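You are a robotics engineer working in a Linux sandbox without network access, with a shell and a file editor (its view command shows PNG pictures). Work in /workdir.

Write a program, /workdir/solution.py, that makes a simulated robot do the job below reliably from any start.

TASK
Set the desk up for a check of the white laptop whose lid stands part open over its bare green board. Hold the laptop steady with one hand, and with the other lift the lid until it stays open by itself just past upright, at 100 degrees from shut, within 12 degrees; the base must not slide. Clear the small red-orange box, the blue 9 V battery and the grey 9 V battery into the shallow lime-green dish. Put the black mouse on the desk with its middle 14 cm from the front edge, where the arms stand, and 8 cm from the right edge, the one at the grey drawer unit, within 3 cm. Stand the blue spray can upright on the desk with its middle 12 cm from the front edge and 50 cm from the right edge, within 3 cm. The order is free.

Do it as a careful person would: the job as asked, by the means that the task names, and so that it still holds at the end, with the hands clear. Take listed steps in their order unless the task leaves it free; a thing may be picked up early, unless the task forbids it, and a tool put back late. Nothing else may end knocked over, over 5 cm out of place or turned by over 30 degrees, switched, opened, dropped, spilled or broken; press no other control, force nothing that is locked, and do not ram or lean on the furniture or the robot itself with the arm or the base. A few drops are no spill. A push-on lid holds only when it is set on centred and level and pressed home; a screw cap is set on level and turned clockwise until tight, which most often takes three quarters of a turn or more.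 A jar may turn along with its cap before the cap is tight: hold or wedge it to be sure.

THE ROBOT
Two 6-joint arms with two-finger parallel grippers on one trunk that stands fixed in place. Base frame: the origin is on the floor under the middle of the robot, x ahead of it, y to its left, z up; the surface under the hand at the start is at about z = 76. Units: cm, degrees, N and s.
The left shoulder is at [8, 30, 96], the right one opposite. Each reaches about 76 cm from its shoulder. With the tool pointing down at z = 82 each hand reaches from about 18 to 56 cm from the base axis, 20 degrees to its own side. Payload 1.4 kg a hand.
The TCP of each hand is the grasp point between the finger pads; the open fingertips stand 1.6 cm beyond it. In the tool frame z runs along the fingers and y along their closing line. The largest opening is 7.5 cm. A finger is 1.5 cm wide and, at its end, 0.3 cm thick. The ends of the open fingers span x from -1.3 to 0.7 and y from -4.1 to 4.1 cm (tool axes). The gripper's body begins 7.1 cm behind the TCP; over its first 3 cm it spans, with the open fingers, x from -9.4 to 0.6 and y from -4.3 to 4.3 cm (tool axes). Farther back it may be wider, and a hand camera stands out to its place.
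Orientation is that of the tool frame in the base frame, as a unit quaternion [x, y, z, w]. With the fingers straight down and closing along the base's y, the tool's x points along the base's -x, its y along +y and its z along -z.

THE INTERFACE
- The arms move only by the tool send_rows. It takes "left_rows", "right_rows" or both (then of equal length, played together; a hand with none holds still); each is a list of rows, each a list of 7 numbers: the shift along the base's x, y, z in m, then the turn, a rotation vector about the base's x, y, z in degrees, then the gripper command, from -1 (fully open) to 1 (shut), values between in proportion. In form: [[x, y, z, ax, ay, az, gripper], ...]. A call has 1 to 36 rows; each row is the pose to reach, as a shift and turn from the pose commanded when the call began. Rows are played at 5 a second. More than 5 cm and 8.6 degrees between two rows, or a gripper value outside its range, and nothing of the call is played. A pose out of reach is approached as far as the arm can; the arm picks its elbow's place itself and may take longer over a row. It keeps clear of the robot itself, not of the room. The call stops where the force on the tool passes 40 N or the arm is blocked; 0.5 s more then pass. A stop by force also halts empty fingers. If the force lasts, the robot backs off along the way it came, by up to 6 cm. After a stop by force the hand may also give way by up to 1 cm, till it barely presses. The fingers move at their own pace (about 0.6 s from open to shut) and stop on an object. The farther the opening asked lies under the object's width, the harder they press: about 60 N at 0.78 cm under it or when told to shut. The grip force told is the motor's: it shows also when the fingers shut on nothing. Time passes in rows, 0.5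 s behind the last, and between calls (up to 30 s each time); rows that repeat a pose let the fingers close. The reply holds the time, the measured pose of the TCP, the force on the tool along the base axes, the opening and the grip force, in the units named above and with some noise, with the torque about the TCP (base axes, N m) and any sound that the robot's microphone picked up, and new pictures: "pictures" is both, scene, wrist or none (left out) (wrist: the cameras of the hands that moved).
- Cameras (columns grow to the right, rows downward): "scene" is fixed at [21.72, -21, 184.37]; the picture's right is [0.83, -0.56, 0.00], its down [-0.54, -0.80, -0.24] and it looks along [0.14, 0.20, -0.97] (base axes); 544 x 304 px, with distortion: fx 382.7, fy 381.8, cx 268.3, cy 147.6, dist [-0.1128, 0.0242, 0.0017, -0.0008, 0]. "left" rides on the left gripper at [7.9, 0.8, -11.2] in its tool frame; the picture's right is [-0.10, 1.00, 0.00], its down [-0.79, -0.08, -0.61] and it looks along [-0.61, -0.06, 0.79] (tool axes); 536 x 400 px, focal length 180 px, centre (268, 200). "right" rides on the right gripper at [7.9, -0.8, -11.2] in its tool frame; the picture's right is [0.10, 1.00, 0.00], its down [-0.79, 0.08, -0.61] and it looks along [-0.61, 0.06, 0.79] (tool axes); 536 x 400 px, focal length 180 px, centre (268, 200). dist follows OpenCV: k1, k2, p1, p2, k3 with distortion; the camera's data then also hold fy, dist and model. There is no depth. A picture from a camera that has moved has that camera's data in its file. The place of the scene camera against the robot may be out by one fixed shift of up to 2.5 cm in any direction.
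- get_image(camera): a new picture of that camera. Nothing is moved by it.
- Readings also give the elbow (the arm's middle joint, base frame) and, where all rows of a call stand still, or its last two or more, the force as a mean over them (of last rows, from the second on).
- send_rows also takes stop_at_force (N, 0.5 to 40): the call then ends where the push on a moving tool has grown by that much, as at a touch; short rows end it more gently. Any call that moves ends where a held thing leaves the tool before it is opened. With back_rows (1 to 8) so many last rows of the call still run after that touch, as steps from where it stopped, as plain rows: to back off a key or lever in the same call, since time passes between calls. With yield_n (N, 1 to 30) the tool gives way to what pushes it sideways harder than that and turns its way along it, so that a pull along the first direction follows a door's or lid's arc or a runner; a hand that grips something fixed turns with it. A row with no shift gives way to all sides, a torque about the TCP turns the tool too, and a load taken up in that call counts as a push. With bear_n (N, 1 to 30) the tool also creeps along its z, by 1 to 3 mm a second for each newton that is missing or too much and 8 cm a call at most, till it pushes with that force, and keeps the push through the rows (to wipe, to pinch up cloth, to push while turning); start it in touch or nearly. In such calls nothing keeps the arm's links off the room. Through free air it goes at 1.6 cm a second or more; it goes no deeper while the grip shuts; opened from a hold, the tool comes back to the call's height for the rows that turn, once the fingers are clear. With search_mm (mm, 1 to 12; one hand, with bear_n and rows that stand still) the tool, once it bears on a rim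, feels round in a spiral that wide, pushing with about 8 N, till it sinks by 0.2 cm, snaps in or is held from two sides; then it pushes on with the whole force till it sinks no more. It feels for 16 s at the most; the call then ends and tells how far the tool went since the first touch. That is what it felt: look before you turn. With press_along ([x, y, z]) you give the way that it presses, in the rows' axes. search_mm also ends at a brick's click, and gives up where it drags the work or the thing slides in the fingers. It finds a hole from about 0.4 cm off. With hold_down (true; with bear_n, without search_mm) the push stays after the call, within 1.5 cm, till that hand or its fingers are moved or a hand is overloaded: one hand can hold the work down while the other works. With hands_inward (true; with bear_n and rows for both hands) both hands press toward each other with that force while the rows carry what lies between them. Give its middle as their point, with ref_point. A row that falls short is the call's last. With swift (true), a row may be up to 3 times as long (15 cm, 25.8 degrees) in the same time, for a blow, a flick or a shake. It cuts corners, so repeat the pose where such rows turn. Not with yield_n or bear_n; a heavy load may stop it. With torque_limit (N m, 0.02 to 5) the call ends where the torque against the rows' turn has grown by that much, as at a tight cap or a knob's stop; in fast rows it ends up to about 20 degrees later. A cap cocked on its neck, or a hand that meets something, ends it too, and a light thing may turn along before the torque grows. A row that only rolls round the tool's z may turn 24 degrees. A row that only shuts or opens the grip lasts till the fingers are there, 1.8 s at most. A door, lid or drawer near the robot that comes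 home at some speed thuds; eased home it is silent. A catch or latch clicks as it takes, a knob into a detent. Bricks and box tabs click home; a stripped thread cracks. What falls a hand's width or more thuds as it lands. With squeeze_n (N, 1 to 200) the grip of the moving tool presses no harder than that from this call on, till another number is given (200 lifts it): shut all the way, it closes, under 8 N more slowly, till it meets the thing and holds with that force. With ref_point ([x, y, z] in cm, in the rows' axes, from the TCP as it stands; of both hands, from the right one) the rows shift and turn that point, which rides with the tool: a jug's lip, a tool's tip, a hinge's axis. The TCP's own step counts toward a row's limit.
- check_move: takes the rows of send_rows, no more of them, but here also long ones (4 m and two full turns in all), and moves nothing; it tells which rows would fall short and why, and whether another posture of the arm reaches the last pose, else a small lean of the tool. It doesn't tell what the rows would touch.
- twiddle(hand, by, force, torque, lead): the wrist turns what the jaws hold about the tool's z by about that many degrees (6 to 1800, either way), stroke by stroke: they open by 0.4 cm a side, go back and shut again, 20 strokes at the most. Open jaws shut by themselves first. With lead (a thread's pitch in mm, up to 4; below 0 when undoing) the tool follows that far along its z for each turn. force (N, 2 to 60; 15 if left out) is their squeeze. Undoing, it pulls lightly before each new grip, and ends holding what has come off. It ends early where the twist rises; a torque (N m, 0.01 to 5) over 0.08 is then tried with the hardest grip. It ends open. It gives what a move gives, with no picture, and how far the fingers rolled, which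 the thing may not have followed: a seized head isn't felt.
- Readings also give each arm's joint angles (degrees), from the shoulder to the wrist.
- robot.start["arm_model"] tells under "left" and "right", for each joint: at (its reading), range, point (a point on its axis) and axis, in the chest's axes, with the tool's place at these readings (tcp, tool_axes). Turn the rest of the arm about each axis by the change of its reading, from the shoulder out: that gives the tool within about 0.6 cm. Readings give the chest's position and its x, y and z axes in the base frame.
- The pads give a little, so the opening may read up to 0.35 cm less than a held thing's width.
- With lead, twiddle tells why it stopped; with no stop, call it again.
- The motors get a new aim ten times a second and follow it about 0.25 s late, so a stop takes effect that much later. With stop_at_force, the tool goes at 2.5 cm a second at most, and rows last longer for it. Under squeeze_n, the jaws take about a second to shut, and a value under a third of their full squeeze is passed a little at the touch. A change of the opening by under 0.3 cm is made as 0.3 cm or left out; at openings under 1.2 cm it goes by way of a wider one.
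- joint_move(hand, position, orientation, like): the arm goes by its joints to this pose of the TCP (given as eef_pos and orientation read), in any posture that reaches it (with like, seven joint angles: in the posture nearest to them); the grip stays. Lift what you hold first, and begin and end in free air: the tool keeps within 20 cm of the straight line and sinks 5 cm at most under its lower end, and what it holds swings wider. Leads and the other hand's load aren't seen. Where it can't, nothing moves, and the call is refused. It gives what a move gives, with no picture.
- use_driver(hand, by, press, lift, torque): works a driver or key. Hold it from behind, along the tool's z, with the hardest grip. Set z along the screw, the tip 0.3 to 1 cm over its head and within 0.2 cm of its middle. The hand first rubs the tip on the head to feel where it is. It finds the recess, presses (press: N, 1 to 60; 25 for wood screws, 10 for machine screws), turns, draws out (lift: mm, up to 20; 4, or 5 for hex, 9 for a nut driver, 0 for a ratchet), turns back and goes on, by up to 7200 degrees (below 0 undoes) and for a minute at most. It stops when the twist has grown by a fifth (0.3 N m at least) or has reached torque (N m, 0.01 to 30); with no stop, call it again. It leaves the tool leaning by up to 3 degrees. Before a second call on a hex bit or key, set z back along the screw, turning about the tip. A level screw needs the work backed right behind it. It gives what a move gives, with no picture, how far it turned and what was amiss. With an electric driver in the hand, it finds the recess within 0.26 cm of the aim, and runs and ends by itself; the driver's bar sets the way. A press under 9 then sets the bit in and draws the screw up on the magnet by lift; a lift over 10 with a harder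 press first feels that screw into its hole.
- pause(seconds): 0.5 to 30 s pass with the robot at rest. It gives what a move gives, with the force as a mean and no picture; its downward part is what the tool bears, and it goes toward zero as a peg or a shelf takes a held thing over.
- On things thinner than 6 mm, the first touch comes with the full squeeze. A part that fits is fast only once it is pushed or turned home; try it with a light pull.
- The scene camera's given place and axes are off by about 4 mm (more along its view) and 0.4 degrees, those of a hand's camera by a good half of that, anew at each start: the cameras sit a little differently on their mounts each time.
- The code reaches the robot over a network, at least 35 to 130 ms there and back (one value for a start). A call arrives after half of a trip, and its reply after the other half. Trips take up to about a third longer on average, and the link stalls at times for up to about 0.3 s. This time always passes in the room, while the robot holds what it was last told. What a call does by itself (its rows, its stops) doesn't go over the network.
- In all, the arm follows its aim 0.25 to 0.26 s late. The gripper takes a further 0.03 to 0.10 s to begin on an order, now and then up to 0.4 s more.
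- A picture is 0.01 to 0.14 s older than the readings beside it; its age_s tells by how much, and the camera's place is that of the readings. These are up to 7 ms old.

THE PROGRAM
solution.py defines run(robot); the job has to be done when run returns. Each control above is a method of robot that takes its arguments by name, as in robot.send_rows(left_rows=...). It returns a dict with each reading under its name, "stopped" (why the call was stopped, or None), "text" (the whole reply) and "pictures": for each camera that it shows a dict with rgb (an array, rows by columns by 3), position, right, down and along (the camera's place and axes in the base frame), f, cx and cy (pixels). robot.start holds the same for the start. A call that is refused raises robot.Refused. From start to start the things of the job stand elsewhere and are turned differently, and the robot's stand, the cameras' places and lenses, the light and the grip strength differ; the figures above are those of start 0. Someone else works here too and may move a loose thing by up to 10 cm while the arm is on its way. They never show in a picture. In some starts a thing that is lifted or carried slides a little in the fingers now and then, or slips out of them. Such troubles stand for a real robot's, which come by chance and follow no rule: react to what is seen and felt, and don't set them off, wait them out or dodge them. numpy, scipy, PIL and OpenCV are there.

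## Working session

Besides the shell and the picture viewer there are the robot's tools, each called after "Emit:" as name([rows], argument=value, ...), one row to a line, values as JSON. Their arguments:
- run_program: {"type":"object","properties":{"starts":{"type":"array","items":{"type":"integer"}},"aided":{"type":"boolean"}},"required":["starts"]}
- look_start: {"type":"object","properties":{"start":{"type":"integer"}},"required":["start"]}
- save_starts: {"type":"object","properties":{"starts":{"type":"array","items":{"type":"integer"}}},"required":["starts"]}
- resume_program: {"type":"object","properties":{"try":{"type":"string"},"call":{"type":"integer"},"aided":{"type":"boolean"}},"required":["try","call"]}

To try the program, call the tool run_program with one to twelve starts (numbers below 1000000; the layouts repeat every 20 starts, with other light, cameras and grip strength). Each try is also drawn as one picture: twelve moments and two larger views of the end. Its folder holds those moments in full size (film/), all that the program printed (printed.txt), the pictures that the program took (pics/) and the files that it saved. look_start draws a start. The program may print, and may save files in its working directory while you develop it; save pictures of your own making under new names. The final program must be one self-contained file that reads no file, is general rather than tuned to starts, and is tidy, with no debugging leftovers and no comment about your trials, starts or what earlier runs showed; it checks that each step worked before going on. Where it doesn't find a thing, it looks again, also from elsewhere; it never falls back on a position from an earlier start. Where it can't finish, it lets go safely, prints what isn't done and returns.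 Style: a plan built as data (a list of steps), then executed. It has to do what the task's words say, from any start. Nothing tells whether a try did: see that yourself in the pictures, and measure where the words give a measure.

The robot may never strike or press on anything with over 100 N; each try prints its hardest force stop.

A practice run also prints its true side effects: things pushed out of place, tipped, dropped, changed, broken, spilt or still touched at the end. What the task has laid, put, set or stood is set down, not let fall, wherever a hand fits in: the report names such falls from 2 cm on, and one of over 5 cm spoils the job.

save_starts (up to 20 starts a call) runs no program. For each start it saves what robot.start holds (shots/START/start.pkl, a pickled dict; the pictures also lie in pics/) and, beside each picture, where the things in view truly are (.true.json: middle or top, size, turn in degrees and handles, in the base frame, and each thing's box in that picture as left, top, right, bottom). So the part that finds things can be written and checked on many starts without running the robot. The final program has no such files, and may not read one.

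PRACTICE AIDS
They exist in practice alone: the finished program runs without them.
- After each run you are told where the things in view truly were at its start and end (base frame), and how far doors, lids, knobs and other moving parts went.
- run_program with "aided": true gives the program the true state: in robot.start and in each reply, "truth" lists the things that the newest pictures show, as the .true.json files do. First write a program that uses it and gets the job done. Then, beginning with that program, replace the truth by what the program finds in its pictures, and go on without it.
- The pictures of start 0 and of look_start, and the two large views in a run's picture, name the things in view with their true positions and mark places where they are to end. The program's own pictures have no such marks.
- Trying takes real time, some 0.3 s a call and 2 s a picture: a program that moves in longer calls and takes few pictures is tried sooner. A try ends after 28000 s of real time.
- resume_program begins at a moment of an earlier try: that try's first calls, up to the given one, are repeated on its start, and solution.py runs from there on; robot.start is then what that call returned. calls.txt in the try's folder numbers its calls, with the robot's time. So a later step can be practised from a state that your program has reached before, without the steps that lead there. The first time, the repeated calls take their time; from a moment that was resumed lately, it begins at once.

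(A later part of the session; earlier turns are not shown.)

Emit:
run_program(starts=[20,2,6,8,9,10,11,12], aided=true)

```text
start 20: the program ran to its end; ended at 309 s after 193 calls; force stops 0; side effects: none; picture: runs/018_start20/film.png
truly, at the start (base frame, cm): opened laptop middle [56.7, -14.3, 76.9], turned -100.0 degrees; laptop lid middle [61.1, -15.1, 85.7], turned to 55.0 degrees (shut 0.0, open 130.0); wireless mouse middle [23.6, -21.0, 77.5], turned -104.0 degrees; bare desk edge top [32.5, 36.0, 76.0], turned -90.0 degrees; small orange box middle [37.7, 11.1, 77.2], turned 172.0 degrees; green parts dish middle [27.3, -4.0, 76.9], turned 72.0 degrees; 9 V battery middle [46.3, 8.8, 78.4], turned -92.0 degrees; 9 V battery middle [42.0, -15.9, 78.4], turned -77.0 degrees; contact cleaner can middle [47.5, 21.3, 81.3], turned 63.0 degrees; spray button middle [47.4, 20.1, 87.7], slid to -0.0 (shut 0.0, open 0.2); touchpad bracket middle [59.8, 40.2, 76.2], turned -94.0 degrees; old toothbrush middle [61.0, 20.7, 77.3], turned 37.0 degrees; keyboard ribbon middle [66.8, 26.5, 77.2], its own corners [[61.8, 27.8, 76.5], [61.8, 25.4, 76.9], [71.8, 25.1, 77.0], [72.0, 27.5, 77.0]], 100% lying open; laptop fan middle [54.9, -4.8, 77.2], turned to 0.0 degrees (shut 0.0, open 360.0); woven work mat middle [72.3, 25.0, 76.1], turned -92.0 degrees; laptop top case middle [73.3, 27.9, 76.8], turned -93.0 degrees
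truly, at the end (base frame, cm): opened laptop middle [56.7, -14.3, 76.9], turned -100.0 degrees; laptop lid middle [67.2, -16.2, 87.1], turned to 97.1 degrees (shut 0.0, open 130.0); wireless mouse middle [34.4, -26.6, 77.5], turned -104.0 degrees; bare desk edge top [32.5, 36.0, 76.0], turned -90.0 degrees; small orange box middle [26.5, -7.7, 77.6], turned 154.0 degrees; green parts dish middle [27.3, -4.0, 76.9], turned 72.0 degrees; 9 V battery middle [28.7, -0.2, 78.8], turned -101.0 degrees; 9 V battery middle [26.0, -3.5, 78.8], turned -135.0 degrees; contact cleaner can middle [33.0, 15.0, 81.3], turned 66.0 degrees; spray button middle [33.0, 13.8, 87.7], slid to -0.0 (shut 0.0, open 0.2); touchpad bracket middle [59.8, 40.2, 76.2], turned -94.0 degrees; old toothbrush middle [61.0, 20.7, 77.3], turned 37.0 degrees; keyboard ribbon middle [66.8, 26.5, 77.2], its own corners [[61.8, 27.8, 76.5], [61.8, 25.4, 76.9], [71.8, 25.1, 77.0], [72.0, 27.5, 77.0]], 100% lying open
truly, parts that move: laptop lid turns from 0 (shut) to 130 (open) degrees: 55 at the start, 54.8 to 97.1 on the way, 97.1 at the end; spray button slides from 0 (shut) to 2 (open) mm: -0 at the start, -0 to -0 on the way, -0 at the end; laptop fan turns from 0 (shut) to 360 (open) degrees: 0 at the start, 0 to 0 on the way, -0 at the end; tape roll turns from 0 (shut) to 360 (open) degrees: -0 at the start, -0 to -0 on the way, -0 at the end
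END [193 t=308.8] real 404s

start 2: the program ran to its end; ended at 298 s after 194 calls; force stops 0; side effects: none; picture: runs/018_start2/film.png
truly, at the start (base frame, cm): opened laptop middle [61.7, -9.3, 76.9], turned -100.0 degrees; laptop lid middle [66.1, -10.1, 85.7], turned to 55.0 degrees (shut 0.0, open 130.0); wireless mouse middle [30.6, -15.6, 77.5], turned -48.0 degrees; bare desk edge top [37.5, 41.0, 76.0], turned -90.0 degrees; small orange box middle [40.0, 29.1, 77.2], turned -51.0 degrees; green parts dish middle [35.2, 4.3, 76.9], turned -79.0 degrees; 9 V battery middle [43.8, 22.9, 78.4], turned 178.0 degrees; 9 V battery middle [37.7, -14.3, 78.4], turned 98.0 degrees; contact cleaner can middle [53.1, 22.9, 81.3], turned -105.0 degrees; spray button middle [53.0, 24.1, 87.7], slid to -0.0 (shut 0.0, open 0.2); old toothbrush middle [66.0, 25.7, 77.3], turned 37.0 degrees; touchpad bracket middle [64.8, 45.2, 76.2], turned -94.0 degrees; keyboard ribbon middle [71.8, 31.5, 77.2], its own corners [[66.8, 32.8, 76.5], [66.8, 30.4, 76.9], [76.8, 30.1, 77.0], [77.0, 32.5, 77.0]], 100% lying open; laptop fan middle [59.9, 0.2, 77.2], turned to 0.0 degrees (shut 0.0, open 360.0); woven work mat middle [77.3, 30.0, 76.1], turned -92.0 degrees; laptop top case middle [78.3, 32.9, 76.8], turned -93.0 degrees
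truly, at the end (base frame, cm): opened laptop middle [61.6, -9.2, 76.9], turned -101.0 degrees; laptop lid middle [72.3, -11.2, 87.1], turned to 97.9 degrees (shut 0.0, open 130.0); wireless mouse middle [39.0, -21.0, 77.5], turned -18.0 degrees; bare desk edge top [37.5, 41.0, 76.0], turned -90.0 degrees; small orange box middle [34.5, 8.0, 77.6], turned -169.0 degrees; green parts dish middle [35.2, 4.3, 76.9], turned -79.0 degrees; 9 V battery middle [36.0, -0.2, 78.8], turned 96.0 degrees; 9 V battery middle [38.1, 2.7, 78.8], turned -145.0 degrees; contact cleaner can middle [36.9, 20.6, 81.3], turned -111.0 degrees; spray button middle [36.9, 21.8, 87.7], slid to -0.0 (shut 0.0, open 0.2); old toothbrush middle [66.0, 25.7, 77.3], turned 37.0 degrees; touchpad bracket middle [64.8, 45.2, 76.2], turned -94.0 degrees
truly, parts that move: laptop lid turns from 0 (shut) to 130 (open) degrees: 55 at the start, 54.8 to 97.9 on the way, 97.9 at the end; spray button slides from 0 (shut) to 2 (open) mm: -0 at the start, -0 to -0 on the way, -0 at the end; laptop fan turns from 0 (shut) to 360 (open) degrees: 0 at the start, 0 to 0 on the way, -0 at the end; tape roll turns from 0 (shut) to 360 (open) degrees: -0 at the start, -0 to -0 on the way, -0 at the end
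END [194 t=297.6] real 386s

start 6: the program ran to its end; ended at 286 s after 179 calls; force stops 0; side effects: none; picture: runs/018_start6/film.png
truly, at the start (base frame, cm): opened laptop middle [61.7, -9.3, 76.9], turned -100.0 degrees; laptop lid middle [66.1, -10.1, 85.7], turned to 55.0 degrees (shut 0.0, open 130.0); wireless mouse middle [27.5, -10.3, 77.5], turned -7.0 degrees; bare desk edge top [37.5, 41.0, 76.0], turned -90.0 degrees; small orange box middle [46.3, 26.2, 77.2], turned -177.0 degrees; green parts dish middle [33.5, 6.4, 76.9], turned -119.0 degrees; 9 V battery middle [53.7, 11.3, 78.4], turned 9.0 degrees; 9 V battery middle [41.2, -9.6, 78.4], turned -101.0 degrees; contact cleaner can middle [52.6, 27.7, 81.3], turned 174.0 degrees; spray button middle [53.8, 28.0, 87.7], slid to -0.0 (shut 0.0, open 0.2); old toothbrush middle [66.0, 25.7, 77.3], turned 37.0 degrees; touchpad bracket middle [64.8, 45.2, 76.2], turned -94.0 degrees; keyboard ribbon middle [71.8, 31.5, 77.2], its own corners [[66.8, 32.8, 76.5], [66.8, 30.4, 76.9], [76.8, 30.1, 77.0], [77.0, 32.5, 77.0]], 100% lying open; laptop fan middle [59.9, 0.2, 77.2], turned to 0.0 degrees (shut 0.0, open 360.0); woven work mat middle [77.3, 30.0, 76.1], turned -92.0 degrees; laptop top case middle [78.3, 32.9, 76.8], turned -93.0 degrees
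truly, at the end (base frame, cm): opened laptop middle [61.7, -9.3, 76.9], turned -100.0 degrees; laptop lid middle [72.5, -11.2, 87.0], turned to 98.7 degrees (shut 0.0, open 130.0); wireless mouse middle [39.3, -21.1, 77.5], turned -7.0 degrees; bare desk edge top [37.5, 41.0, 76.0], turned -90.0 degrees; small orange box middle [39.1, 8.6, 77.6], turned 155.0 degrees; green parts dish middle [33.8, 6.8, 76.9], turned -118.0 degrees; 9 V battery middle [35.1, 10.2, 78.8], turned 56.0 degrees; 9 V battery middle [32.0, 3.7, 78.8], turned -113.0 degrees; contact cleaner can middle [37.6, 20.1, 81.3], turned 177.0 degrees; spray button middle [38.8, 20.5, 87.7], slid to -0.0 (shut 0.0, open 0.2); old toothbrush middle [66.0, 25.7, 77.3], turned 37.0 degrees; touchpad bracket middle [64.8, 45.2, 76.2], turned -94.0 degrees
truly, parts that move: laptop lid turns from 0 (shut) to 130 (open) degrees: 55 at the start, 54.8 to 98.7 on the way, 98.7 at the end; spray button slides from 0 (shut) to 2 (open) mm: -0 at the start, -0 to -0 on the way, -0 at the end; laptop fan turns from 0 (shut) to 360 (open) degrees: 0 at the start, 0 to 0 on the way, 0 at the end; tape roll turns from 0 (shut) to 360 (open) degrees: -0 at the start, -0 to -0 on the way, -0 at the end
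END [179 t=285.3] real 364s

start 8: the program ran to its end; ended at 276 s after 180 calls; force stops 0; side effects: none; picture: runs/018_start8/film.png
truly, at the start (base frame, cm): opened laptop middle [61.7, -9.3, 76.9], turned -100.0 degrees; laptop lid middle [66.1, -10.1, 85.7], turned to 55.0 degrees (shut 0.0, open 130.0); wireless mouse middle [29.6, -16.7, 77.5], turned -47.0 degrees; bare desk edge top [37.5, 41.0, 76.0], turned -90.0 degrees; small orange box middle [42.7, 8.7, 77.2], turned -128.0 degrees; green parts dish middle [30.8, 4.1, 76.9], turned 174.0 degrees; 9 V battery middle [45.2, 16.1, 78.4], turned 5.0 degrees; 9 V battery middle [35.0, -6.4, 78.4], turned 110.0 degrees; contact cleaner can middle [54.1, 26.6, 81.3], turned -94.0 degrees; spray button middle [53.8, 27.8, 87.7], slid to -0.0 (shut 0.0, open 0.2); old toothbrush middle [66.0, 25.7, 77.3], turned 37.0 degrees; touchpad bracket middle [64.8, 45.2, 76.2], turned -94.0 degrees; keyboard ribbon middle [71.8, 31.5, 77.2], its own corners [[66.8, 32.8, 76.5], [66.8, 30.4, 76.9], [76.8, 30.1, 77.0], [77.0, 32.5, 77.0]], 100% lying open; laptop fan middle [59.9, 0.2, 77.2], turned to 0.0 degrees (shut 0.0, open 360.0); woven work mat middle [77.3, 30.0, 76.1], turned -92.0 degrees; laptop top case middle [78.3, 32.9, 76.8], turned -93.0 degrees
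truly, at the end (base frame, cm): opened laptop middle [61.7, -9.3, 76.9], turned -100.0 degrees; laptop lid middle [72.2, -11.2, 87.1], turned to 96.8 degrees (shut 0.0, open 130.0); wireless mouse middle [38.7, -21.1, 77.5], turned -47.0 degrees; bare desk edge top [37.5, 41.0, 76.0], turned -90.0 degrees; small orange box middle [34.7, 3.2, 77.6], turned -101.0 degrees; green parts dish middle [30.8, 4.1, 76.9], turned 174.0 degrees; 9 V battery middle [27.0, 3.8, 78.8], turned -9.0 degrees; 9 V battery middle [28.5, 6.9, 78.8], turned 80.0 degrees; contact cleaner can middle [36.5, 20.0, 81.3], turned -94.0 degrees; spray button middle [36.2, 21.2, 87.7], slid to -0.0 (shut 0.0, open 0.2); old toothbrush middle [66.0, 25.7, 77.3], turned 37.0 degrees; touchpad bracket middle [64.8, 45.2, 76.2], turned -94.0 degrees
truly, parts that move: laptop lid turns from 0 (shut) to 130 (open) degrees: 55 at the start, 54.8 to 96.8 on the way, 96.8 at the end; spray button slides from 0 (shut) to 2 (open) mm: -0 at the start, -0 to -0 on the way, -0 at the end; laptop fan turns from 0 (shut) to 360 (open) degrees: 0 at the start, 0 to 0 on the way, 0 at the end; tape roll turns from 0 (shut) to 360 (open) degrees: -0 at the start, -0 to -0 on the way, -0 at the end
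END [180 t=276.2] real 356s

start 9: the program ran to its end; ended at 401 s after 252 calls; force stops 0; side effects: block grey on the floor; block grey was dropped, not set down; picture: runs/018_start9/film.png
truly, at the start (base frame, cm): opened laptop middle [56.7, -14.3, 76.9], turned -100.0 degrees; laptop lid middle [61.1, -15.1, 85.7], turned to 55.0 degrees (shut 0.0, open 130.0); wireless mouse middle [29.0, -17.0, 77.5], turned -90.0 degrees; bare desk edge top [32.5, 36.0, 76.0], turned -90.0 degrees; small orange box middle [43.0, 14.5, 77.2], turned 102.0 degrees; green parts dish middle [27.5, -6.4, 76.9], turned 7.0 degrees; 9 V battery middle [45.6, 4.1, 78.4], turned -22.0 degrees; 9 V battery middle [37.6, -19.8, 78.4], turned -69.0 degrees; contact cleaner can middle [49.3, 23.7, 81.3], turned -106.0 degrees; spray button middle [49.2, 24.9, 87.7], slid to -0.0 (shut 0.0, open 0.2); touchpad bracket middle [59.8, 40.2, 76.2], turned -94.0 degrees; old toothbrush middle [61.0, 20.7, 77.3], turned 37.0 degrees; keyboard ribbon middle [66.8, 26.5, 77.2], its own corners [[61.8, 27.8, 76.5], [61.8, 25.4, 76.9], [71.8, 25.1, 77.0], [72.0, 27.5, 77.0]], 100% lying open; laptop fan middle [54.9, -4.8, 77.2], turned to 0.0 degrees (shut 0.0, open 360.0); woven work mat middle [72.3, 25.0, 76.1], turned -92.0 degrees; laptop top case middle [73.3, 27.9, 76.8], turned -93.0 degrees
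truly, at the end (base frame, cm): opened laptop middle [56.6, -14.2, 76.9], turned -100.0 degrees; laptop lid middle [67.3, -16.2, 87.1], turned to 97.3 degrees (shut 0.0, open 130.0); wireless mouse middle [34.4, -26.3, 77.5], turned -90.0 degrees; bare desk edge top [32.5, 36.0, 76.0], turned -90.0 degrees; small orange box middle [31.0, -5.7, 77.6], turned 90.0 degrees; green parts dish middle [27.5, -6.4, 76.9], turned 7.0 degrees; 9 V battery middle [24.7, -6.6, 78.8], turned -14.0 degrees; contact cleaner can middle [32.4, 16.3, 81.3], turned -109.0 degrees; spray button middle [32.4, 17.5, 87.7], slid to -0.0 (shut 0.0, open 0.2); touchpad bracket middle [59.8, 40.2, 76.2], turned -94.0 degrees; old toothbrush middle [61.0, 20.7, 77.3], turned 37.0 degrees; keyboard ribbon middle [66.8, 26.5, 77.2], its own corners [[61.8, 27.8, 76.5], [61.8, 25.4, 76.9], [71.8, 25.1, 77.0], [72.0, 27.5, 77.0]], 100% lying open
truly, parts that move: laptop lid turns from 0 (shut) to 130 (open) degrees: 55 at the start, 54.8 to 97.3 on the way, 97.3 at the end; spray button slides from 0 (shut) to 2 (open) mm: -0 at the start, -0 to -0 on the way, -0 at the end; laptop fan turns from 0 (shut) to 360 (open) degrees: 0 at the start, 0 to 0 on the way, -0 at the end; tape roll turns from 0 (shut) to 360 (open) degrees: -0 at the start, -0 to -0 on the way, -0 at the end
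Trouble: the spray can is no longer where it was
NOT done: put the blue battery into the dish
END [252 t=401.3] real 521s

start 10: the program ran to its end; ended at 317 s after 201 calls; force stops 0; side effects: none; picture: runs/018_start10/film.png
truly, at the start (base frame, cm): opened laptop middle [56.7, -14.3, 76.9], turned -100.0 degrees; laptop lid middle [61.1, -15.1, 85.7], turned to 55.0 degrees (shut 0.0, open 130.0); wireless mouse middle [26.5, -23.1, 77.5], turned 148.0 degrees; bare desk edge top [32.5, 36.0, 76.0], turned -90.0 degrees; small orange box middle [30.3, 9.9, 77.2], turned -124.0 degrees; green parts dish middle [29.6, -3.4, 76.9], turned 51.0 degrees; 9 V battery middle [42.4, 16.3, 78.4], turned 65.0 degrees; 9 V battery middle [40.3, -17.6, 78.4], turned 27.0 degrees; contact cleaner can middle [48.1, 20.8, 81.3], turned 19.0 degrees; spray button middle [47.1, 20.0, 87.7], slid to -0.0 (shut 0.0, open 0.2); old toothbrush middle [61.0, 20.7, 77.3], turned 37.0 degrees; touchpad bracket middle [59.8, 40.2, 76.2], turned -94.0 degrees; keyboard ribbon middle [66.8, 26.5, 77.2], its own corners [[61.8, 27.8, 76.5], [61.8, 25.4, 76.9], [71.8, 25.1, 77.0], [72.0, 27.5, 77.0]], 100% lying open; laptop fan middle [54.9, -4.8, 77.2], turned to 0.0 degrees (shut 0.0, open 360.0); woven work mat middle [72.3, 25.0, 76.1], turned -92.0 degrees; laptop top case middle [73.3, 27.9, 76.8], turned -93.0 degrees
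truly, at the end (base frame, cm): opened laptop middle [56.7, -14.2, 76.9], turned -100.0 degrees; laptop lid middle [67.5, -16.2, 87.0], turned to 98.7 degrees (shut 0.0, open 130.0); wireless mouse middle [34.4, -26.2, 77.5], turned 150.0 degrees; bare desk edge top [32.5, 36.0, 76.0], turned -90.0 degrees; small orange box middle [32.6, -0.1, 77.6], turned -136.0 degrees; green parts dish middle [29.6, -3.4, 76.9], turned 51.0 degrees; 9 V battery middle [29.8, -7.9, 78.8], turned 139.0 degrees; 9 V battery middle [27.4, -6.3, 78.8], turned 55.0 degrees; contact cleaner can middle [32.1, 15.9, 81.3], turned 17.0 degrees; spray button middle [31.1, 15.2, 87.7], slid to -0.0 (shut 0.0, open 0.2); touchpad bracket middle [59.8, 40.2, 76.2], turned -94.0 degrees; old toothbrush middle [61.0, 20.7, 77.3], turned 37.0 degrees; keyboard ribbon middle [66.8, 26.5, 77.2], its own corners [[61.8, 27.8, 76.5], [61.8, 25.4, 76.9], [71.8, 25.1, 77.0], [72.0, 27.5, 77.0]], 100% lying open
truly, parts that move: laptop lid turns from 0 (shut) to 130 (open) degrees: 55 at the start, 54.8 to 98.7 on the way, 98.7 at the end; spray button slides from 0 (shut) to 2 (open) mm: -0 at the start, -0 to -0 on the way, -0 at the end; laptop fan turns from 0 (shut) to 360 (open) degrees: 0 at the start, 0 to 0 on the way, 0 at the end; tape roll turns from 0 (shut) to 360 (open) degrees: -0 at the start, -0 to -0 on the way, -0 at the end
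END [201 t=316.2] real 427s

start 11: the program ran to its end; ended at 348 s after 230 calls; force stops 0; side effects: none; picture: runs/018_start11/film.png
truly, at the start (base frame, cm): opened laptop middle [56.7, -9.3, 76.9], turned -100.0 degrees; laptop lid middle [61.1, -10.1, 85.7], turned to 55.0 degrees (shut 0.0, open 130.0); wireless mouse middle [23.4, -19.5, 77.5], turned -145.0 degrees; bare desk edge top [32.5, 41.0, 76.0], turned -90.0 degrees; small orange box middle [44.1, 17.4, 77.2], turned -162.0 degrees; green parts dish middle [34.3, 0.2, 76.9], turned 76.0 degrees; 9 V battery middle [35.8, 12.1, 78.4], turned -83.0 degrees; 9 V battery middle [35.6, -11.3, 78.4], turned 43.0 degrees; contact cleaner can middle [48.5, 26.1, 81.3], turned -11.0 degrees; spray button middle [47.3, 25.9, 87.7], slid to -0.0 (shut 0.0, open 0.2); old toothbrush middle [61.0, 25.7, 77.3], turned 37.0 degrees; touchpad bracket middle [59.8, 45.2, 76.2], turned -94.0 degrees; keyboard ribbon middle [66.8, 31.5, 77.2], its own corners [[61.8, 32.8, 76.5], [61.8, 30.4, 76.9], [71.8, 30.1, 77.0], [72.0, 32.5, 77.0]], 100% lying open; woven work mat middle [72.3, 30.0, 76.1], turned -92.0 degrees; laptop top case middle [73.3, 32.9, 76.8], turned -93.0 degrees; laptop fan middle [54.9, 0.2, 77.2], turned to 0.0 degrees (shut 0.0, open 360.0)
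truly, at the end (base frame, cm): opened laptop middle [56.6, -9.2, 76.9], turned -100.0 degrees; laptop lid middle [67.4, -11.2, 87.1], turned to 98.4 degrees (shut 0.0, open 130.0); wireless mouse middle [34.1, -21.4, 77.5], turned -145.0 degrees; bare desk edge top [32.5, 41.0, 76.0], turned -90.0 degrees; small orange box middle [36.1, 4.2, 77.6], turned 160.0 degrees; green parts dish middle [34.3, 0.2, 76.9], turned 76.0 degrees; 9 V battery middle [33.7, -3.0, 78.8], turned -102.0 degrees; 9 V battery middle [32.6, 6.3, 78.5], turned -25.0 degrees; contact cleaner can middle [32.6, 20.3, 81.3], turned -7.0 degrees; spray button middle [31.4, 20.1, 87.7], slid to -0.0 (shut 0.0, open 0.2); old toothbrush middle [61.0, 25.7, 77.3], turned 37.0 degrees; touchpad bracket middle [59.8, 45.2, 76.2], turned -94.0 degrees; keyboard ribbon middle [66.8, 31.5, 77.2], its own corners [[61.8, 32.8, 76.5], [61.8, 30.4, 76.9], [71.8, 30.1, 77.0], [72.0, 32.5, 77.0]], 100% lying open
truly, parts that move: laptop lid turns from 0 (shut) to 130 (open) degrees: 55 at the start, 54.8 to 98.4 on the way, 98.4 at the end; spray button slides from 0 (shut) to 2 (open) mm: -0 at the start, -0 to -0 on the way, -0 at the end; laptop fan turns from 0 (shut) to 360 (open) degrees: 0 at the start, 0 to 0 on the way, 0 at the end; top grey unit drawer slides from 0 (shut) to 365 (open) mm: 0 at the start, 0 to 0 on the way, 0 at the end; tape roll turns from 0 (shut) to 360 (open) degrees: -0 at the start, -0 to -0 on the way, -0 at the end
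END [230 t=347.7] real 460s

start 12: the program ran to its end; ended at 311 s after 190 calls; force stops 0; side effects: none; picture: runs/018_start12/film.png
truly, at the start (base frame, cm): opened laptop middle [56.7, -9.3, 76.9], turned -100.0 degrees; laptop lid middle [61.1, -10.1, 85.7], turned to 55.0 degrees (shut 0.0, open 130.0); wireless mouse middle [36.5, -13.8, 77.5], turned 94.0 degrees; bare desk edge top [32.5, 41.0, 76.0], turned -90.0 degrees; small orange box middle [39.7, 13.3, 77.2], turned -107.0 degrees; green parts dish middle [35.6, -0.4, 76.9], turned 5.0 degrees; 9 V battery middle [52.7, 15.9, 78.4], turned 153.0 degrees; 9 V battery middle [28.8, -21.1, 78.4], turned -89.0 degrees; contact cleaner can middle [47.6, 24.6, 81.3], turned -36.0 degrees; spray button middle [46.4, 24.9, 87.7], slid to -0.0 (shut 0.0, open 0.2); old toothbrush middle [61.0, 25.7, 77.3], turned 37.0 degrees; touchpad bracket middle [59.8, 45.2, 76.2], turned -94.0 degrees; laptop fan middle [54.9, 0.2, 77.2], turned to 0.0 degrees (shut 0.0, open 360.0); keyboard ribbon middle [66.8, 31.5, 77.2], its own corners [[61.8, 32.8, 76.5], [61.8, 30.4, 76.9], [71.8, 30.1, 77.0], [72.0, 32.5, 77.0]], 100% lying open; top grey unit drawer middle [69.4, -59.0, 85.4], slid to 0.0 (shut 0.0, open 36.5); dead cell bin middle [76.0, -49.0, 100.2], turned -90.0 degrees
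truly, at the end (base frame, cm): opened laptop middle [56.7, -9.3, 76.9], turned -100.0 degrees; laptop lid middle [67.3, -11.2, 87.1], turned to 97.5 degrees (shut 0.0, open 130.0); wireless mouse middle [34.2, -20.9, 77.5], turned 94.0 degrees; small orange box middle [40.5, -1.0, 77.6], turned -81.0 degrees; green parts dish middle [35.6, -0.4, 76.9], turned 5.0 degrees; 9 V battery middle [32.0, -1.3, 78.8], turned 94.0 degrees; 9 V battery middle [37.9, 2.4, 78.8], turned -84.0 degrees; contact cleaner can middle [31.9, 20.8, 81.3], turned -35.0 degrees; spray button middle [30.7, 21.1, 87.7], slid to -0.0 (shut 0.0, open 0.2); old toothbrush middle [61.0, 25.7, 77.3], turned 37.0 degrees; touchpad bracket middle [59.8, 45.2, 76.2], turned -94.0 degrees; keyboard ribbon middle [66.8, 31.5, 77.2], its own corners [[61.8, 32.8, 76.5], [61.8, 30.4, 76.9], [71.8, 30.1, 77.0], [72.0, 32.5, 77.0]], 100% lying open
truly, parts that move: laptop lid turns from 0 (shut) to 130 (open) degrees: 55 at the start, 54.8 to 97.5 on the way, 97.5 at the end; spray button slides from 0 (shut) to 2 (open) mm: -0 at the start, -0 to -0 on the way, -0 at the end; laptop fan turns from 0 (shut) to 360 (open) degrees: 0 at the start, 0 to 0 on the way, -0 at the end; top grey unit drawer slides from 0 (shut) to 365 (open) mm: 0 at the start, 0 to 0 on the way, 0 at the end; tape roll turns from 0 (shut) to 360 (open) degrees: -0 at the start, -0 to -0 on the way, -0 at the end
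END [190 t=310.9] real 402s
```

```bash
cd /workdir; cut -c1-330 runs/018_start9/debug.txt | sed -n 1,175p
```

```text
[  5 t=  9.5]   align [ 1.18  0.4   0.17  2.54 -3.22  1.32]
[  5 t=  9.5]   align [ 1.03 -0.23 -0.09  0.95 -1.17 -2.58]
desk Desk(corner=array([ 20.45, -34.18,  76.  ]), yaw=np.float64(-0.5)) shift [-1.1  -0.09 -0.  ] [(array([0.17, 0.26, 0.16]), array([-4.61,  1.36,  1.33])), (array([-0.18, -0.29, -0.21]), array([-2.83,  1.1 , -3.17]))]
[  5 t=  9.5] look 3  | lapt 56.8,-14.7 -10 lid 54 (e 0.1,-0.4 -0) | dish 27.8,-6.7 6 (e 0.3,-0.3 -1) | spra 49.5,23.1 93 (e 0.2,-0.6 19) | mous 29.3,-17.3 -80 (e 0.3,-0.3 10) | red- 43.4,13.9 -85 (e 0.4,-0.6 -7) | blue 45.9,3.6 -5 (e 0.3,-0.5 17) | grey 37.8,-20.3 -70 (e 0.2,-0.5 -1)  3.8s
[  5 t=  9.5]   grip left [43.  13.9 78.3  5.  10.   0. ] open 5.8 merit 5.2 3.8s
Step: put the red-orange box into the dish
[  5 t=  9.5]   grip left [43.  13.9 78.3  5.  10.   0. ] open 5.8 merit 5.2 2.1s
[  7 t= 20.2]   align [ 0.02 -1.43 -0.21 -0.52 -0.71  0.19]
[  7 t= 20.2] look 1  | red- 43.4,14.0 -75 (e 0.4,-0.5 3)  0.3s
[  7 t= 20.2]   grip left [43.  13.9 78.3 15.  20.   0. ] open 5.8 merit 5.4 0.9s
[  9 t= 23.2] look 1  | red- 43.5,14.1 -75 (e 0.5,-0.4 3)  0.1s
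[  9 t= 23.2]   grip left [43.1 14.  78.3 15.  20.   0. ] open 5.8 merit 6.1 0.7s
[ 11 t= 26.7]   lower left [43.1 14.  78.3 15.  20.   0. ] from [-0.01  0.07] miss [-0.19  0.1  -0.14  0.14  0.06  0.37] calls 1 F [-0.7 -0.2  0.8]
[ 12 t= 30.1]   jaws left 0 -> 2.34
[ 13 t= 30.1]   load red- shift [ 0.05  0.01 -0.  ] model-true [ 0.6 -0.7 -0. ] bottom -0.0 w 2.34
[ 15 t= 31.9]   load red- shift [0. 0. 0.] model-true [ 0.7 -0.7 -0. ] bottom 3.5 w 2.34
[ 17 t= 34.1]   load red- shift [0. 0. 0.] model-true [ 0.6 -0.6 -0.1] bottom 3.5 w 2.34
[ 19 t= 36.0]   load red- shift [-0.  -0.  -0.1] model-true [ 0.6 -0.7 -0. ] bottom 3.9 w 2.34
[ 19 t= 36.0] look 1  | dish 28.7,-7.6 16 (e 1.2,-1.2 9)  0.1s
[ 21 t= 37.9]   load red- shift [0. 0. 0.] model-true [ 0.6 -0.7 -0.1] bottom 3.7 w 2.34
[ 21 t= 37.9] look 1  | dish 28.1,-6.9 9 (e 0.6,-0.5 2)  0.1s
[ 23 t= 39.7]   load red- shift [-0.  -0.  -0.1] model-true [ 0.6 -0.6 -0.1] bottom 3.6 w 2.34
[ 23 t= 39.7] look 1  | dish 28.1,-6.7 7 (e 0.6,-0.3 0)  0.1s
[ 25 t= 41.6]   load red- shift [-0.  -0.  -0.1] model-true [ 0.5 -0.6 -0.1] bottom 3.6 w 2.34
[ 25 t= 41.6] look 1  | dish 28.3,-6.6 7 (e 0.8,-0.2 0)  0.2s
[ 27 t= 43.5]   load red- shift [-0.  -0.  -0.1] model-true [ 0.6 -0.6 -0. ] bottom 3.6 w 2.34
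[ 27 t= 43.5] look 1  | dish 27.7,-6.7 7 (e 0.2,-0.3 0)  0.1s
[ 29 t= 46.8]   lower left [31.  -6.2 78.  -0.2 19.8  0.7] from [ 0.18 -0.07] miss [-0.07  0.04  0.25  0.03  0.08 -0.23] calls 1 F [-0.8  0.   1.6]
[ 30 t= 48.6]   jaws left 5.7 -> 5.73
[ 36 t= 56.3]   align [-2.14  1.28 -0.31 -0.16  0.7  -0.21]
[ 36 t= 56.3] look 3  | lapt 56.8,-14.7 -10 lid 54 (e 0.1,-0.4 0) | dish 27.8,-6.7 6 (e 0.3,-0.3 -1) | spra 49.5,23.1 93 (e 0.2,-0.6 19) | mous 29.4,-17.2 -80 (e 0.4,-0.2 10) | blue 46.0,3.6 0 (e 0.4,-0.5 22) | grey 37.8,-20.3 -65 (e 0.2,-0.5 4) | red- 31.4,-6.0 -90 (e 0.4,-0.3 0)  1.1s
[ 36 t= 56.3]   grip left [45.6  3.6 78.7  0.  10.   0. ] open 5.2 merit 5.4 2.7s
Step: put the blue battery into the dish
[ 36 t= 56.3]   grip left [45.6  3.6 78.7  0.  10.   0. ] open 5.2 merit 5.4 3.8s
[ 38 t= 66.2]   align [-0.39 -1.91  0.25 -0.89 -0.97  0.24]
[ 38 t= 66.2] look 1  | blue 45.9,3.7 -35 (e 0.3,-0.4 -13)  0.1s
[ 38 t= 66.2]   grip left [ 45.6   3.9  78.7 -35.   10.    0. ] open 5.2 merit 5.6 1.1s
[ 40 t= 69.7] look 1  | blue 45.9,3.7 -20 (e 0.3,-0.4 2)  0.1s
[ 40 t= 69.7]   grip left [ 45.6   3.8  78.7 -20.   10.    0. ] open 5.2 merit 5.7 0.8s
[ 42 t= 72.2] look 1  | blue 45.9,3.8 -15 (e 0.3,-0.3 7)  0.1s
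[ 42 t= 72.2]   grip left [ 45.5   3.8  79.9 -15.   10.    0. ] open 5.2 merit 5.7 0.8s
[ 45 t= 77.3]   lower left [ 45.5   3.8  79.9 -15.   10.    0. ] from [ 0.07 -0.03] miss [-0.04 -0.11 -0.06 -0.02 -0.23  0.18] calls 2 F [-0.1  0.9  0.6]
[ 46 t= 80.5]   jaws left 0 -> 1.7
[ 47 t= 80.5]   load blue shift [-0.24  0.06 -0.  ] model-true [ 0.3 -0.6  0. ] bottom 0.0 w 1.7
[ 50 t= 83.2]   load blue shift [0. 0. 0.] model-true [ 0.1 -0.5 -0.1] bottom 3.6 w 1.7
[ 50 t= 83.2]   route left [ 46.   4.  83. -15.  10.   0.] [ 32.  -1.  84. -19.   9.   0.] [ 26.  -5.  84. -23.  12.   0.] [ 24.  -7.  84. -15.  10.   0.] 0.2s
[ 52 t= 85.6]   load blue shift [0. 0. 0.] model-true [ 0.  -0.6  0. ] bottom 3.7 w 1.7
[ 52 t= 85.6] look 1  | dish 28.0,-6.8 7 (e 0.5,-0.4 0)  0.1s
[ 54 t= 87.4]   load blue shift [0. 0. 0.] model-true [ 0.  -0.6  0. ] bottom 3.7 w 1.7
[ 54 t= 87.4] look 1  | dish 28.0,-6.9 7 (e 0.5,-0.5 0)  0.1s
[ 56 t= 89.3]   load blue shift [0. 0. 0.] model-true [ 0.1 -0.5  0. ] bottom 3.6 w 1.7
[ 56 t= 89.3] look 1  | dish 28.0,-6.9 6 (e 0.5,-0.5 -1)  0.1s
[ 58 t= 91.1]   load blue shift [0. 0. 0.] model-true [ 0.1 -0.5  0. ] bottom 3.7 w 1.7
[ 58 t= 91.1] look 1  | dish 27.9,-6.8 7 (e 0.4,-0.4 0)  0.1s
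[ 60 t= 93.0]   load blue shift [0. 0. 0.] model-true [ 0.1 -0.4  0. ] bottom 3.7 w 1.7
[ 60 t= 93.0] look 1  | dish 27.8,-6.8 6 (e 0.3,-0.4 -1)  0.1s
[ 62 t= 94.9]   load blue shift [0. 0. 0.] model-true [ 0.1 -0.4  0. ] bottom 4.1 w 1.7
[ 62 t= 94.9] look 1  | dish 28.0,-6.7 7 (e 0.5,-0.3 0)  0.1s
[ 64 t= 96.5]   load blue shift [0. 0. 0.] model-true [ 0.1 -0.5  0.1] bottom 3.7 w 1.7
[ 64 t= 96.5] look 1  | dish 28.1,-6.6 6 (e 0.6,-0.2 -1)  0.1s
[ 66 t= 99.9]   lower left [ 24.   -7.   80.  -14.7   9.9   0.2] from [ 0.02 -0.21] miss [ 0.11  0.07  0.25  0.    0.12 -0.05] calls 1 F [-0.1  0.2  2.8]
[ 67 t=101.7]   jaws left 5.1 -> 5.09
[ 73 t=109.2]   align [-2.21  1.25 -0.06 -0.13  0.54 -0.21]
[ 73 t=109.2] look 3  | lapt 56.8,-14.6 -10 lid 54 (e 0.1,-0.3 0) | dish 27.8,-6.7 6 (e 0.3,-0.3 -1) | spra 49.5,23.1 93 (e 0.2,-0.6 19) | mous 29.3,-17.3 -80 (e 0.3,-0.3 10) | grey 37.8,-20.3 -65 (e 0.2,-0.5 4) | red- 31.4,-6.1 -90 (e 0.4,-0.4 0) | blue 24.4,-7.0 15 (e 0.3,-0.4 30)  2.4s
[ 73 t=109.2]   grip right [ 37.4 -20.4  78.7  25.   10.    0. ] open 6.0 merit 5.3 5.7s
Step: put the grey battery into the dish
[ 73 t=109.2]   grip right [ 37.4 -20.4  78.7  25.   10.    0. ] open 6.0 merit 5.3 4.2s
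[ 75 t=117.8] look 1  | grey 37.8,-20.3 -75 (e 0.2,-0.5 -6)  0.2s
[ 75 t=117.8]   grip right [ 37.4 -20.4  78.7  15.   10.    0. ] open 6.0 merit 5.5 1.1s
[ 77 t=120.6] look 1  | grey 37.8,-20.3 -80 (e 0.2,-0.5 -11)  0.1s
[ 77 t=120.6]   grip right [ 37.4 -20.4  78.7  10.   10.    0. ] open 6.0 merit 6.2 0.8s
[ 79 t=125.0]   lower right [ 37.4 -20.4  78.7  10.   10.    0. ] from [-0.15 -0.09] miss [ 0.04  0.04  0.05 -0.41 -0.02  0.03] calls 1 F [-0.6  0.3  1.2]
[ 80 t=127.9]   jaws right 0 -> 2.59
[ 81 t=127.9]   load grey shift [ 0.15  0.02 -0.  ] model-true [0.1 0.1 0. ] bottom 0.0 w 2.59
[ 83 t=129.7]   load grey shift [0. 0. 0.] model-true [ 0.3  0.  -0.1] bottom 3.6 w 2.59
[ 83 t=129.7]   route right [ 37. -21.  82.   9.   9.  -0.] [ 33. -14.  82.  70.  11.   0.] [ 26. -10.  82.  99.  10.   0.] 0.1s
[ 85 t=132.1]   load grey shift [-0.  -0.  -0.1] model-true [ 0.1  0.1 -0.1] bottom 3.6 w 2.59
[ 85 t=132.1] look 1  | dish 27.8,-6.5 6 (e 0.3,-0.1 -1)  0.1s
[ 87 t=134.1]   load grey shift [-0.  -0.  -0.1] model-true [-0.  -0.  -0.1] bottom 3.6 w 2.59
[ 87 t=134.1] look 1  | dish 27.8,-6.5 6 (e 0.3,-0.1 -1)  0.1s
[ 89 t=135.9]   load grey shift [-0.  -0.  -0.2] model-true [-0.1 -0.1 -0.1] bottom 3.5 w 2.59
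[ 89 t=135.9] look 1  | dish 25.7,-6.8 7 (e -1.8,-0.4 0)  0.1s
[ 89 t=135.9]   route right [ 33. -14.  82.  70.  11.   1.] [ 31. -13.  82.  59.  10.   0.] [ 23. -14.  82.  56.  10.   0.] [ 21. -16.  83.  30.  13.   0.] [20. -8. 82.  9. 10.  0.] 2.2s
[ 91 t=139.4]   load grey shift [-0.  -0.  -0.2] model-true [-0.   0.  -0.1] bottom 3.6 w 2.59
[ 91 t=139.4] look 1  | dish 24.5,-7.0 6 (e -3.0,-0.6 -1)  0.1s
[ 93 t=141.2]   load grey shift [-0.  -0.  -0.2] model-true [ 0.1 -0.1 -0.2] bottom 3.6 w 2.59
[ 93 t=141.2] look 1  | dish 23.3,-7.3 9 (e -4.2,-0.9 2)  0.1s
[ 95 t=143.0]   load grey shift [-0.  -0.  -0.2] model-true [ 0.1 -0.1 -0.1] bottom 3.8 w 2.59
[ 97 t=144.8]   load grey shift [-0.  -0.  -0.1] model-true [ 0.1  0.2 -0. ] bottom 4.3 w 2.59
[ 99 t=146.7]   load grey shift [-0.  -0.  -0.2] model-true [ 0.2  0.2 -0. ] bottom 4.1 w 2.59
[101 t=148.6]   load grey shift [-0.  -0.  -0.5] model-true [ 0.3  0.2 -0. ] bottom 3.9 w 2.59
[103 t=150.2]   load grey shift [-0.  -0.  -0.5] model-true [ 0.3  0.3 -0.1] bottom 3.5 w 2.59
[105 t=152.3]   load grey shift [-0.  -0.  -0.4] model-true [ 0.5  0.3 -0.2] bottom 3.6 w 2.59
[107 t=156.0]   lower right [19.  -9.1 78.8 -5.6 10.1  0.1] from [-0.07 -0.07] miss [ 0.04 -0.03 -0.08  0.   -0.07 -0.14] calls 1 F [ 0.4 -0.4  1.1]
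   SOUND 108 heard thud
[108 t=157.8]   jaws right 4.8 -> 4.8
[110 t=161.9]   route right [19. -9. 92. -6. 10. -0.] [ 25. -18.  94.  12.  14.  -0.] [ 29. -30.  98.  16.  20.  -0.] [ 31. -35. 100.  58.  30.  -0.] 0.1s
[114 t=166.5]   align [-1.2   0.04  0.29  0.77 -0.98  0.61]
[114 t=166.5] look 3  | lapt 56.8,-14.6 -10 lid 54 (e 0.1,-0.3 0) | dish 27.8,-6.6 6 (e 0.3,-0.2 -1) | spra 49.6,23.1 93 (e 0.3,-0.6 19) | mous 29.4,-17.2 -80 (e 0.4,-0.2 10) | red- 31.4,-6.0 -85 (e 0.4,-0.3 5) | blue 24.4,-7.1 15 (e 0.3,-0.5 30)  1.0s
[114 t=166.5]   grip left [19.3 -9.2 80.3 -5.1  0.   0. ] open 6.0 merit 2.5 2.3s
[114 t=166.5]   grip right [ 29.  -17.3  78.   10.   10.    0. ] open 6.8 merit 4.2 1.0s
[114 t=166.5]   grip left [ 49.6  23.1  82.5 240.  -30.    0. ] open 7.5 merit 4.1 1.3s
Step: stand the mouse 14 cm from the front and 8 cm from the right
[114 t=166.5]   grip right [ 29.  -17.3  78.   10.   10.    0. ] open 6.8 merit 4.2 1.3s
[116 t=176.1]   align [ 0.38  0.96 -0.15 -0.56 -0.26 -0.55]
[116 t=176.1] look 1  | mous 29.3,-17.4 -90 (e 0.3,-0.4 0)  0.1s
[116 t=176.1]   grip right [ 29.  -17.4  78.    0.   10.    0. ] open 6.8 merit 4.5 0.6s
[118 t=178.9] look 1  | mous 29.4,-17.3 -90 (e 0.4,-0.3 0)  0.1s
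[118 t=178.9]   grip right [ 29.  -17.3  78.    0.   10.    0. ] open 7.5 merit 5.3 0.7s
[120 t=182.8]   lower right [ 29.  -17.3  78.    0.   10.    0. ] from [-0.01 -0.02] miss [-0.1  -0.05 -0.06  0.06  0.    0.13] calls 1 F [-0.1  1.3  1. ]
[121 t=185.6]   jaws right 0 -> 4.38
[122 t=185.6]   load mous shift [-0.05  0.   -0.  ] model-true [ 0.4  0.2 -0.1] bottom -0.1 w 4.38
[124 t=186.9]   load mous shift [0. 0. 0.] model-true [ 0.4  0.2 -0. ] bottom 1.7 w 4.38
[126 t=189.0]   load mous shift [-0.  -0.  -0.1] model-true [0.3 0.2 0. ] bottom 1.7 w 4.38
[128 t=190.8]   load mous shift [-0.  -0.  -0.1] model-true [0.3 0.1 0. ] bottom 1.6 w 4.38
[130 t=192.4]   load mous shift [0. 0. 0.] model-true [ 0.3  0.1 -0. ] bottom 1.8 w 4.38
[132 t=195.3]   lower right [ 34.1 -26.3  77.6  -0.1   9.8   0.1] from [0.28 0.07] miss [ 0.18  0.03  0.15 -0.01  0.34  0.21] calls 1 F [-0.7 -0.1  3.3]
[133 t=197.1]   jaws right 7.5 -> 7.49
[139 t=205.0] look 3  | lapt 56.8,-14.7 -10 lid 54 (e 0.1,-0.4 0) | dish 27.9,-6.6 6 (e 0.4,-0.2 -1) | spra 49.5,23.1 93 (e 0.2,-0.6 19) | red- 31.4,-6.0 -85 (e 0.4,-0.3 5) | blue 24.3,-7.0 15 (e 0.2,-0.4 30) | mous 34.7,-26.7 -85 (e 0.3,-0.4 5)  1.4s
[139 t=205.0]   grip left [19.3 -9.2 80.3 -5.1  0.   0. ] open 6.0 merit 2.4 1.6s
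[139 t=205.0]   grip left [ 49.5  23.2  82.5 240.  -30.    0. ] open 7.5 merit 4.1 0.7s
Step: stand the spray can 12 cm from the front and 50 cm from the right
[139 t=205.0]   grip left [ 49.5  23.2  82.5 240.  -30.    0. ] open 7.5 merit 4.1 0.7s
[139 t=205.0]   route left [ 29.  36. 101. -57.  30.  -1.] [ 34.  34.  98. -93.  -2.  -1.] [ 41.  28.  96. -93.  -4.  -1.] [  45.   25.   95. -120.  -24.   -0.] [  50.   23.   92. -120.  -30.    0.] 0.2s
[141 t=216.1]   align [-0.61 -1.42  0.42 -0.87 -0.78  0.12]
[141 t=216.1] look 1  MISSING {'spray can'} 0.1s
[142 t=216.1] look 2  MISSING {'spray can', 'blue battery'} 0.8s
Trouble: the spray can is no longer where it was
[146 t=222.7]   align [-0.61  1.32 -0.37  0.04  1.05 -0.22]
[146 t=222.7] look 3  | lapt 56.8,-14.6 -10 lid 54 (e 0.1,-0.3 0) | dish 27.8,-6.7 7 (e 0.3,-0.3 0) | spra 49.5,23.1 93 (e 0.2,-0.6 19) | red- 31.3,-6.0 -85 (e 0.3,-0.3 5) | blue 24.3,-7.1 20 (e 0.2,-0.5 35) | mous 34.6,-26.6 -85 (e 0.2,-0.3 5)  0.9s
[146 t=222.7]   grip left [19.3 -9.2 80.3 -5.1  0.   0. ] open 6.0 merit 2.6 2.5s
[146 t=222.7]   grip left [ 49.2  23.5  83.7 300.   20.    0. ] open 7.5 merit 4.0 0.7s
Step: stand the spray can 12 cm from the front and 50 cm from the right
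[146 t=222.7]   grip left [ 49.2  23.5  83.7 300.   20.    0. ] open 7.5 merit 4.0 1.0s
[148 t=230.3] look 1  | spra 49.5,23.5 93 (e 0.2,-0.2 19)  0.1s
[148 t=230.3]   grip left [ 49.2  23.8  83.7 300.   20.    0. ] open 7.5 merit 4.5 0.7s
[150 t=232.2] look 1  | spra 49.6,23.4 93 (e 0.3,-0.3 19)  0.1s
[150 t=232.2]   grip left [ 49.3  23.8  83.7 300.   20.    0. ] open 7.5 merit 4.9 0.5s
[154 t=239.0]   lower left [ 49.3  23.8  83.7 300.   20.    0. ] from [ 0.01 -0.01] miss [-0.07 -0.03 -0.15  0.07 -0.06 -0.37] calls 2 F [-0.9  0.2  0.2]
[155 t=242.0]   jaws left 0 -> 4.51
[156 t=242.0]   load spra shift [ 0.12 -0.22  0.  ] model-true [ 0.3 -0.4 -0. ] bottom -0.0 w 4.51
[158 t=243.4]   load spra shift [-0.  -0.  -0.5] model-true [ 0.2 -0.6  0.9] bottom 0.8 w 4.51
[160 t=244.6]   load spra shift [-0.  -0.  -0.5] model-true [ 0.4 -0.6 -0.1] bottom 1.9 w 4.51
[162 t=246.7]   load spra shift [0. 0. 0.] model-true [ 0.4 -0.5  0. ] bottom 2.3 w 4.51
[164 t=248.9]   load spra shift [0. 0. 0.] model-true [ 0.4 -0.5 -0.1] bottom 1.9 w 4.51
[166 t=250.8]   load spra shift [0. 0. 0.] model-true [ 0.4 -0.5 -0.1] bottom 2.1 w 4.51
[168 t=252.5]   load spra shift [0. 0. 0.] model-true [ 0.4 -0.6 -0.1] bottom 1.9 w 4.51
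[170 t=254.1]   load spra shift [0. 0. 0.] model-true [ 0.4 -0.5 -0.1] bottom 1.9 w 4.51
[172 t=257.2]   lower left [ 32.5  16.5  83.2 -62.9  19.6  -0.7] from [-0.05  0.08] miss [-0.1   0.04  0.1   0.08  0.09  0.01] calls 1 F [0.6 0.4 1.9]
[173 t=258.9]   jaws left 7.5 -> 7.49
[178 t=264.1]   align [-1.02  0.89 -0.26  0.15  0.4  -0.26]
[178 t=264.1] look 3  | lapt 56.8,-14.7 -10 lid 54 (e 0.1,-0.4 0) | dish 27.9,-6.7 6 (e 0.4,-0.3 -1) | red- 31.3,-6.0 -85 (e 0.3,-0.3 5) | blue 24.4,-7.0 20 (e 0.3,-0.4 35) | mous 34.7,-26.6 -85 (e 0.3,-0.3 5) | spra 32.7,15.8 90 (e 0.3,-0.5 19)  0.8s
[178 t=264.1]   grip left [19.3 -9.2 80.3 -5.1  0.   0. ] open 6.0 merit 2.5 2.0s
Step: put the grey battery into the dish
[178 t=264.1]   grip left [19.3 -9.2 80.3 -5.1  0.   0. ] open 6.0 merit 2.5 2.2s
[180 t=273.6]   align [-1.18 -2.12 -0.34 -0.48 -0.48  0.16]
[180 t=273.6] look 1  MISSING {'grey battery'} 0.1s
[181 t=273.6] look 2  | grey 46.8,8.0 -60 (e 22.7,14.6 -45)  0.5s
[181 t=273.6]   grip left [46.5  7.8 78.7 30.  10.   0. ] open 6.0 merit 5.3 0.7s
[183 t=279.6] look 1  MISSING {'grey battery'} 0.1s
[184 t=279.6] look 2  | blue 56.5,16.4 25 !MOVED (e 32.4,23.0 40) | grey 24.1,-7.0 -55 (e -0.0,-0.4 -40)  1.0s
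[184 t=279.6]   grip left [23.8 -7.2 80.3 35.  10.   0. ] open 6.0 merit 4.0 0.7s
[186 t=285.3] look 1  | grey 24.4,-7.0 -5 (e 0.3,-0.4 10)  0.1s
[186 t=285.3]   grip left [24.1 -7.  79.1 -5.   0.   0. ] open 5.2 merit 5.5 0.7s
[188 t=289.1] look 1  | grey 24.5,-7.1 -20 (e 0.4,-0.5 -5)  0.1s
[188 t=289.1]   grip left [ 24.2  -7.   80.3 -20.    0.    0. ] open 5.2 merit 4.8 0.8s
[190 t=291.6] look 1  | grey 24.5,-7.0 -15 (e 0.4,-0.4 0)  0.1s
[190 t=291.6]   grip left [ 24.2  -6.9  79.1 -15.    0.    0. ] open 5.2 merit 6.5 0.7s
[194 t=297.7]   lower left [ 24.2  -6.9  79.1 -15.    0.    0. ] from [-0.03  0.15] miss [-0.07  0.04 -0.   -0.08  0.02 -0.12] calls 2 F [-0.5  0.4  1.6]
[195 t=300.8]   jaws left 0 -> 1.7
[196 t=300.8]   load grey shift [ 0.19 -0.05  0.  ] model-true [ 0.3 -0.6  0. ] bottom 0.4 w 1.7
[198 t=302.6]   load grey shift [-0.  -0.  -0.7] model-true [ 0.5 -0.5  0. ] bottom 3.3 w 1.7
[200 t=304.2]   load grey shift [-0.  -0.  -0.6] model-true [ 0.4 -0.6 -0. ] bottom 3.8 w 1.7
[200 t=304.2] look 1  | dish 28.1,-6.7 7 (e 0.6,-0.3 0)  0.0s
[202 t=307.6]   lower left [ 24.3  -6.9  78.7 -15.4  -0.3   0.1] from [-0.03 -0.25] miss [ 0.28 -0.02  0.19  0.15  0.7  -0.58] calls 1 F [-0.9 -0.4  0.1]
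```

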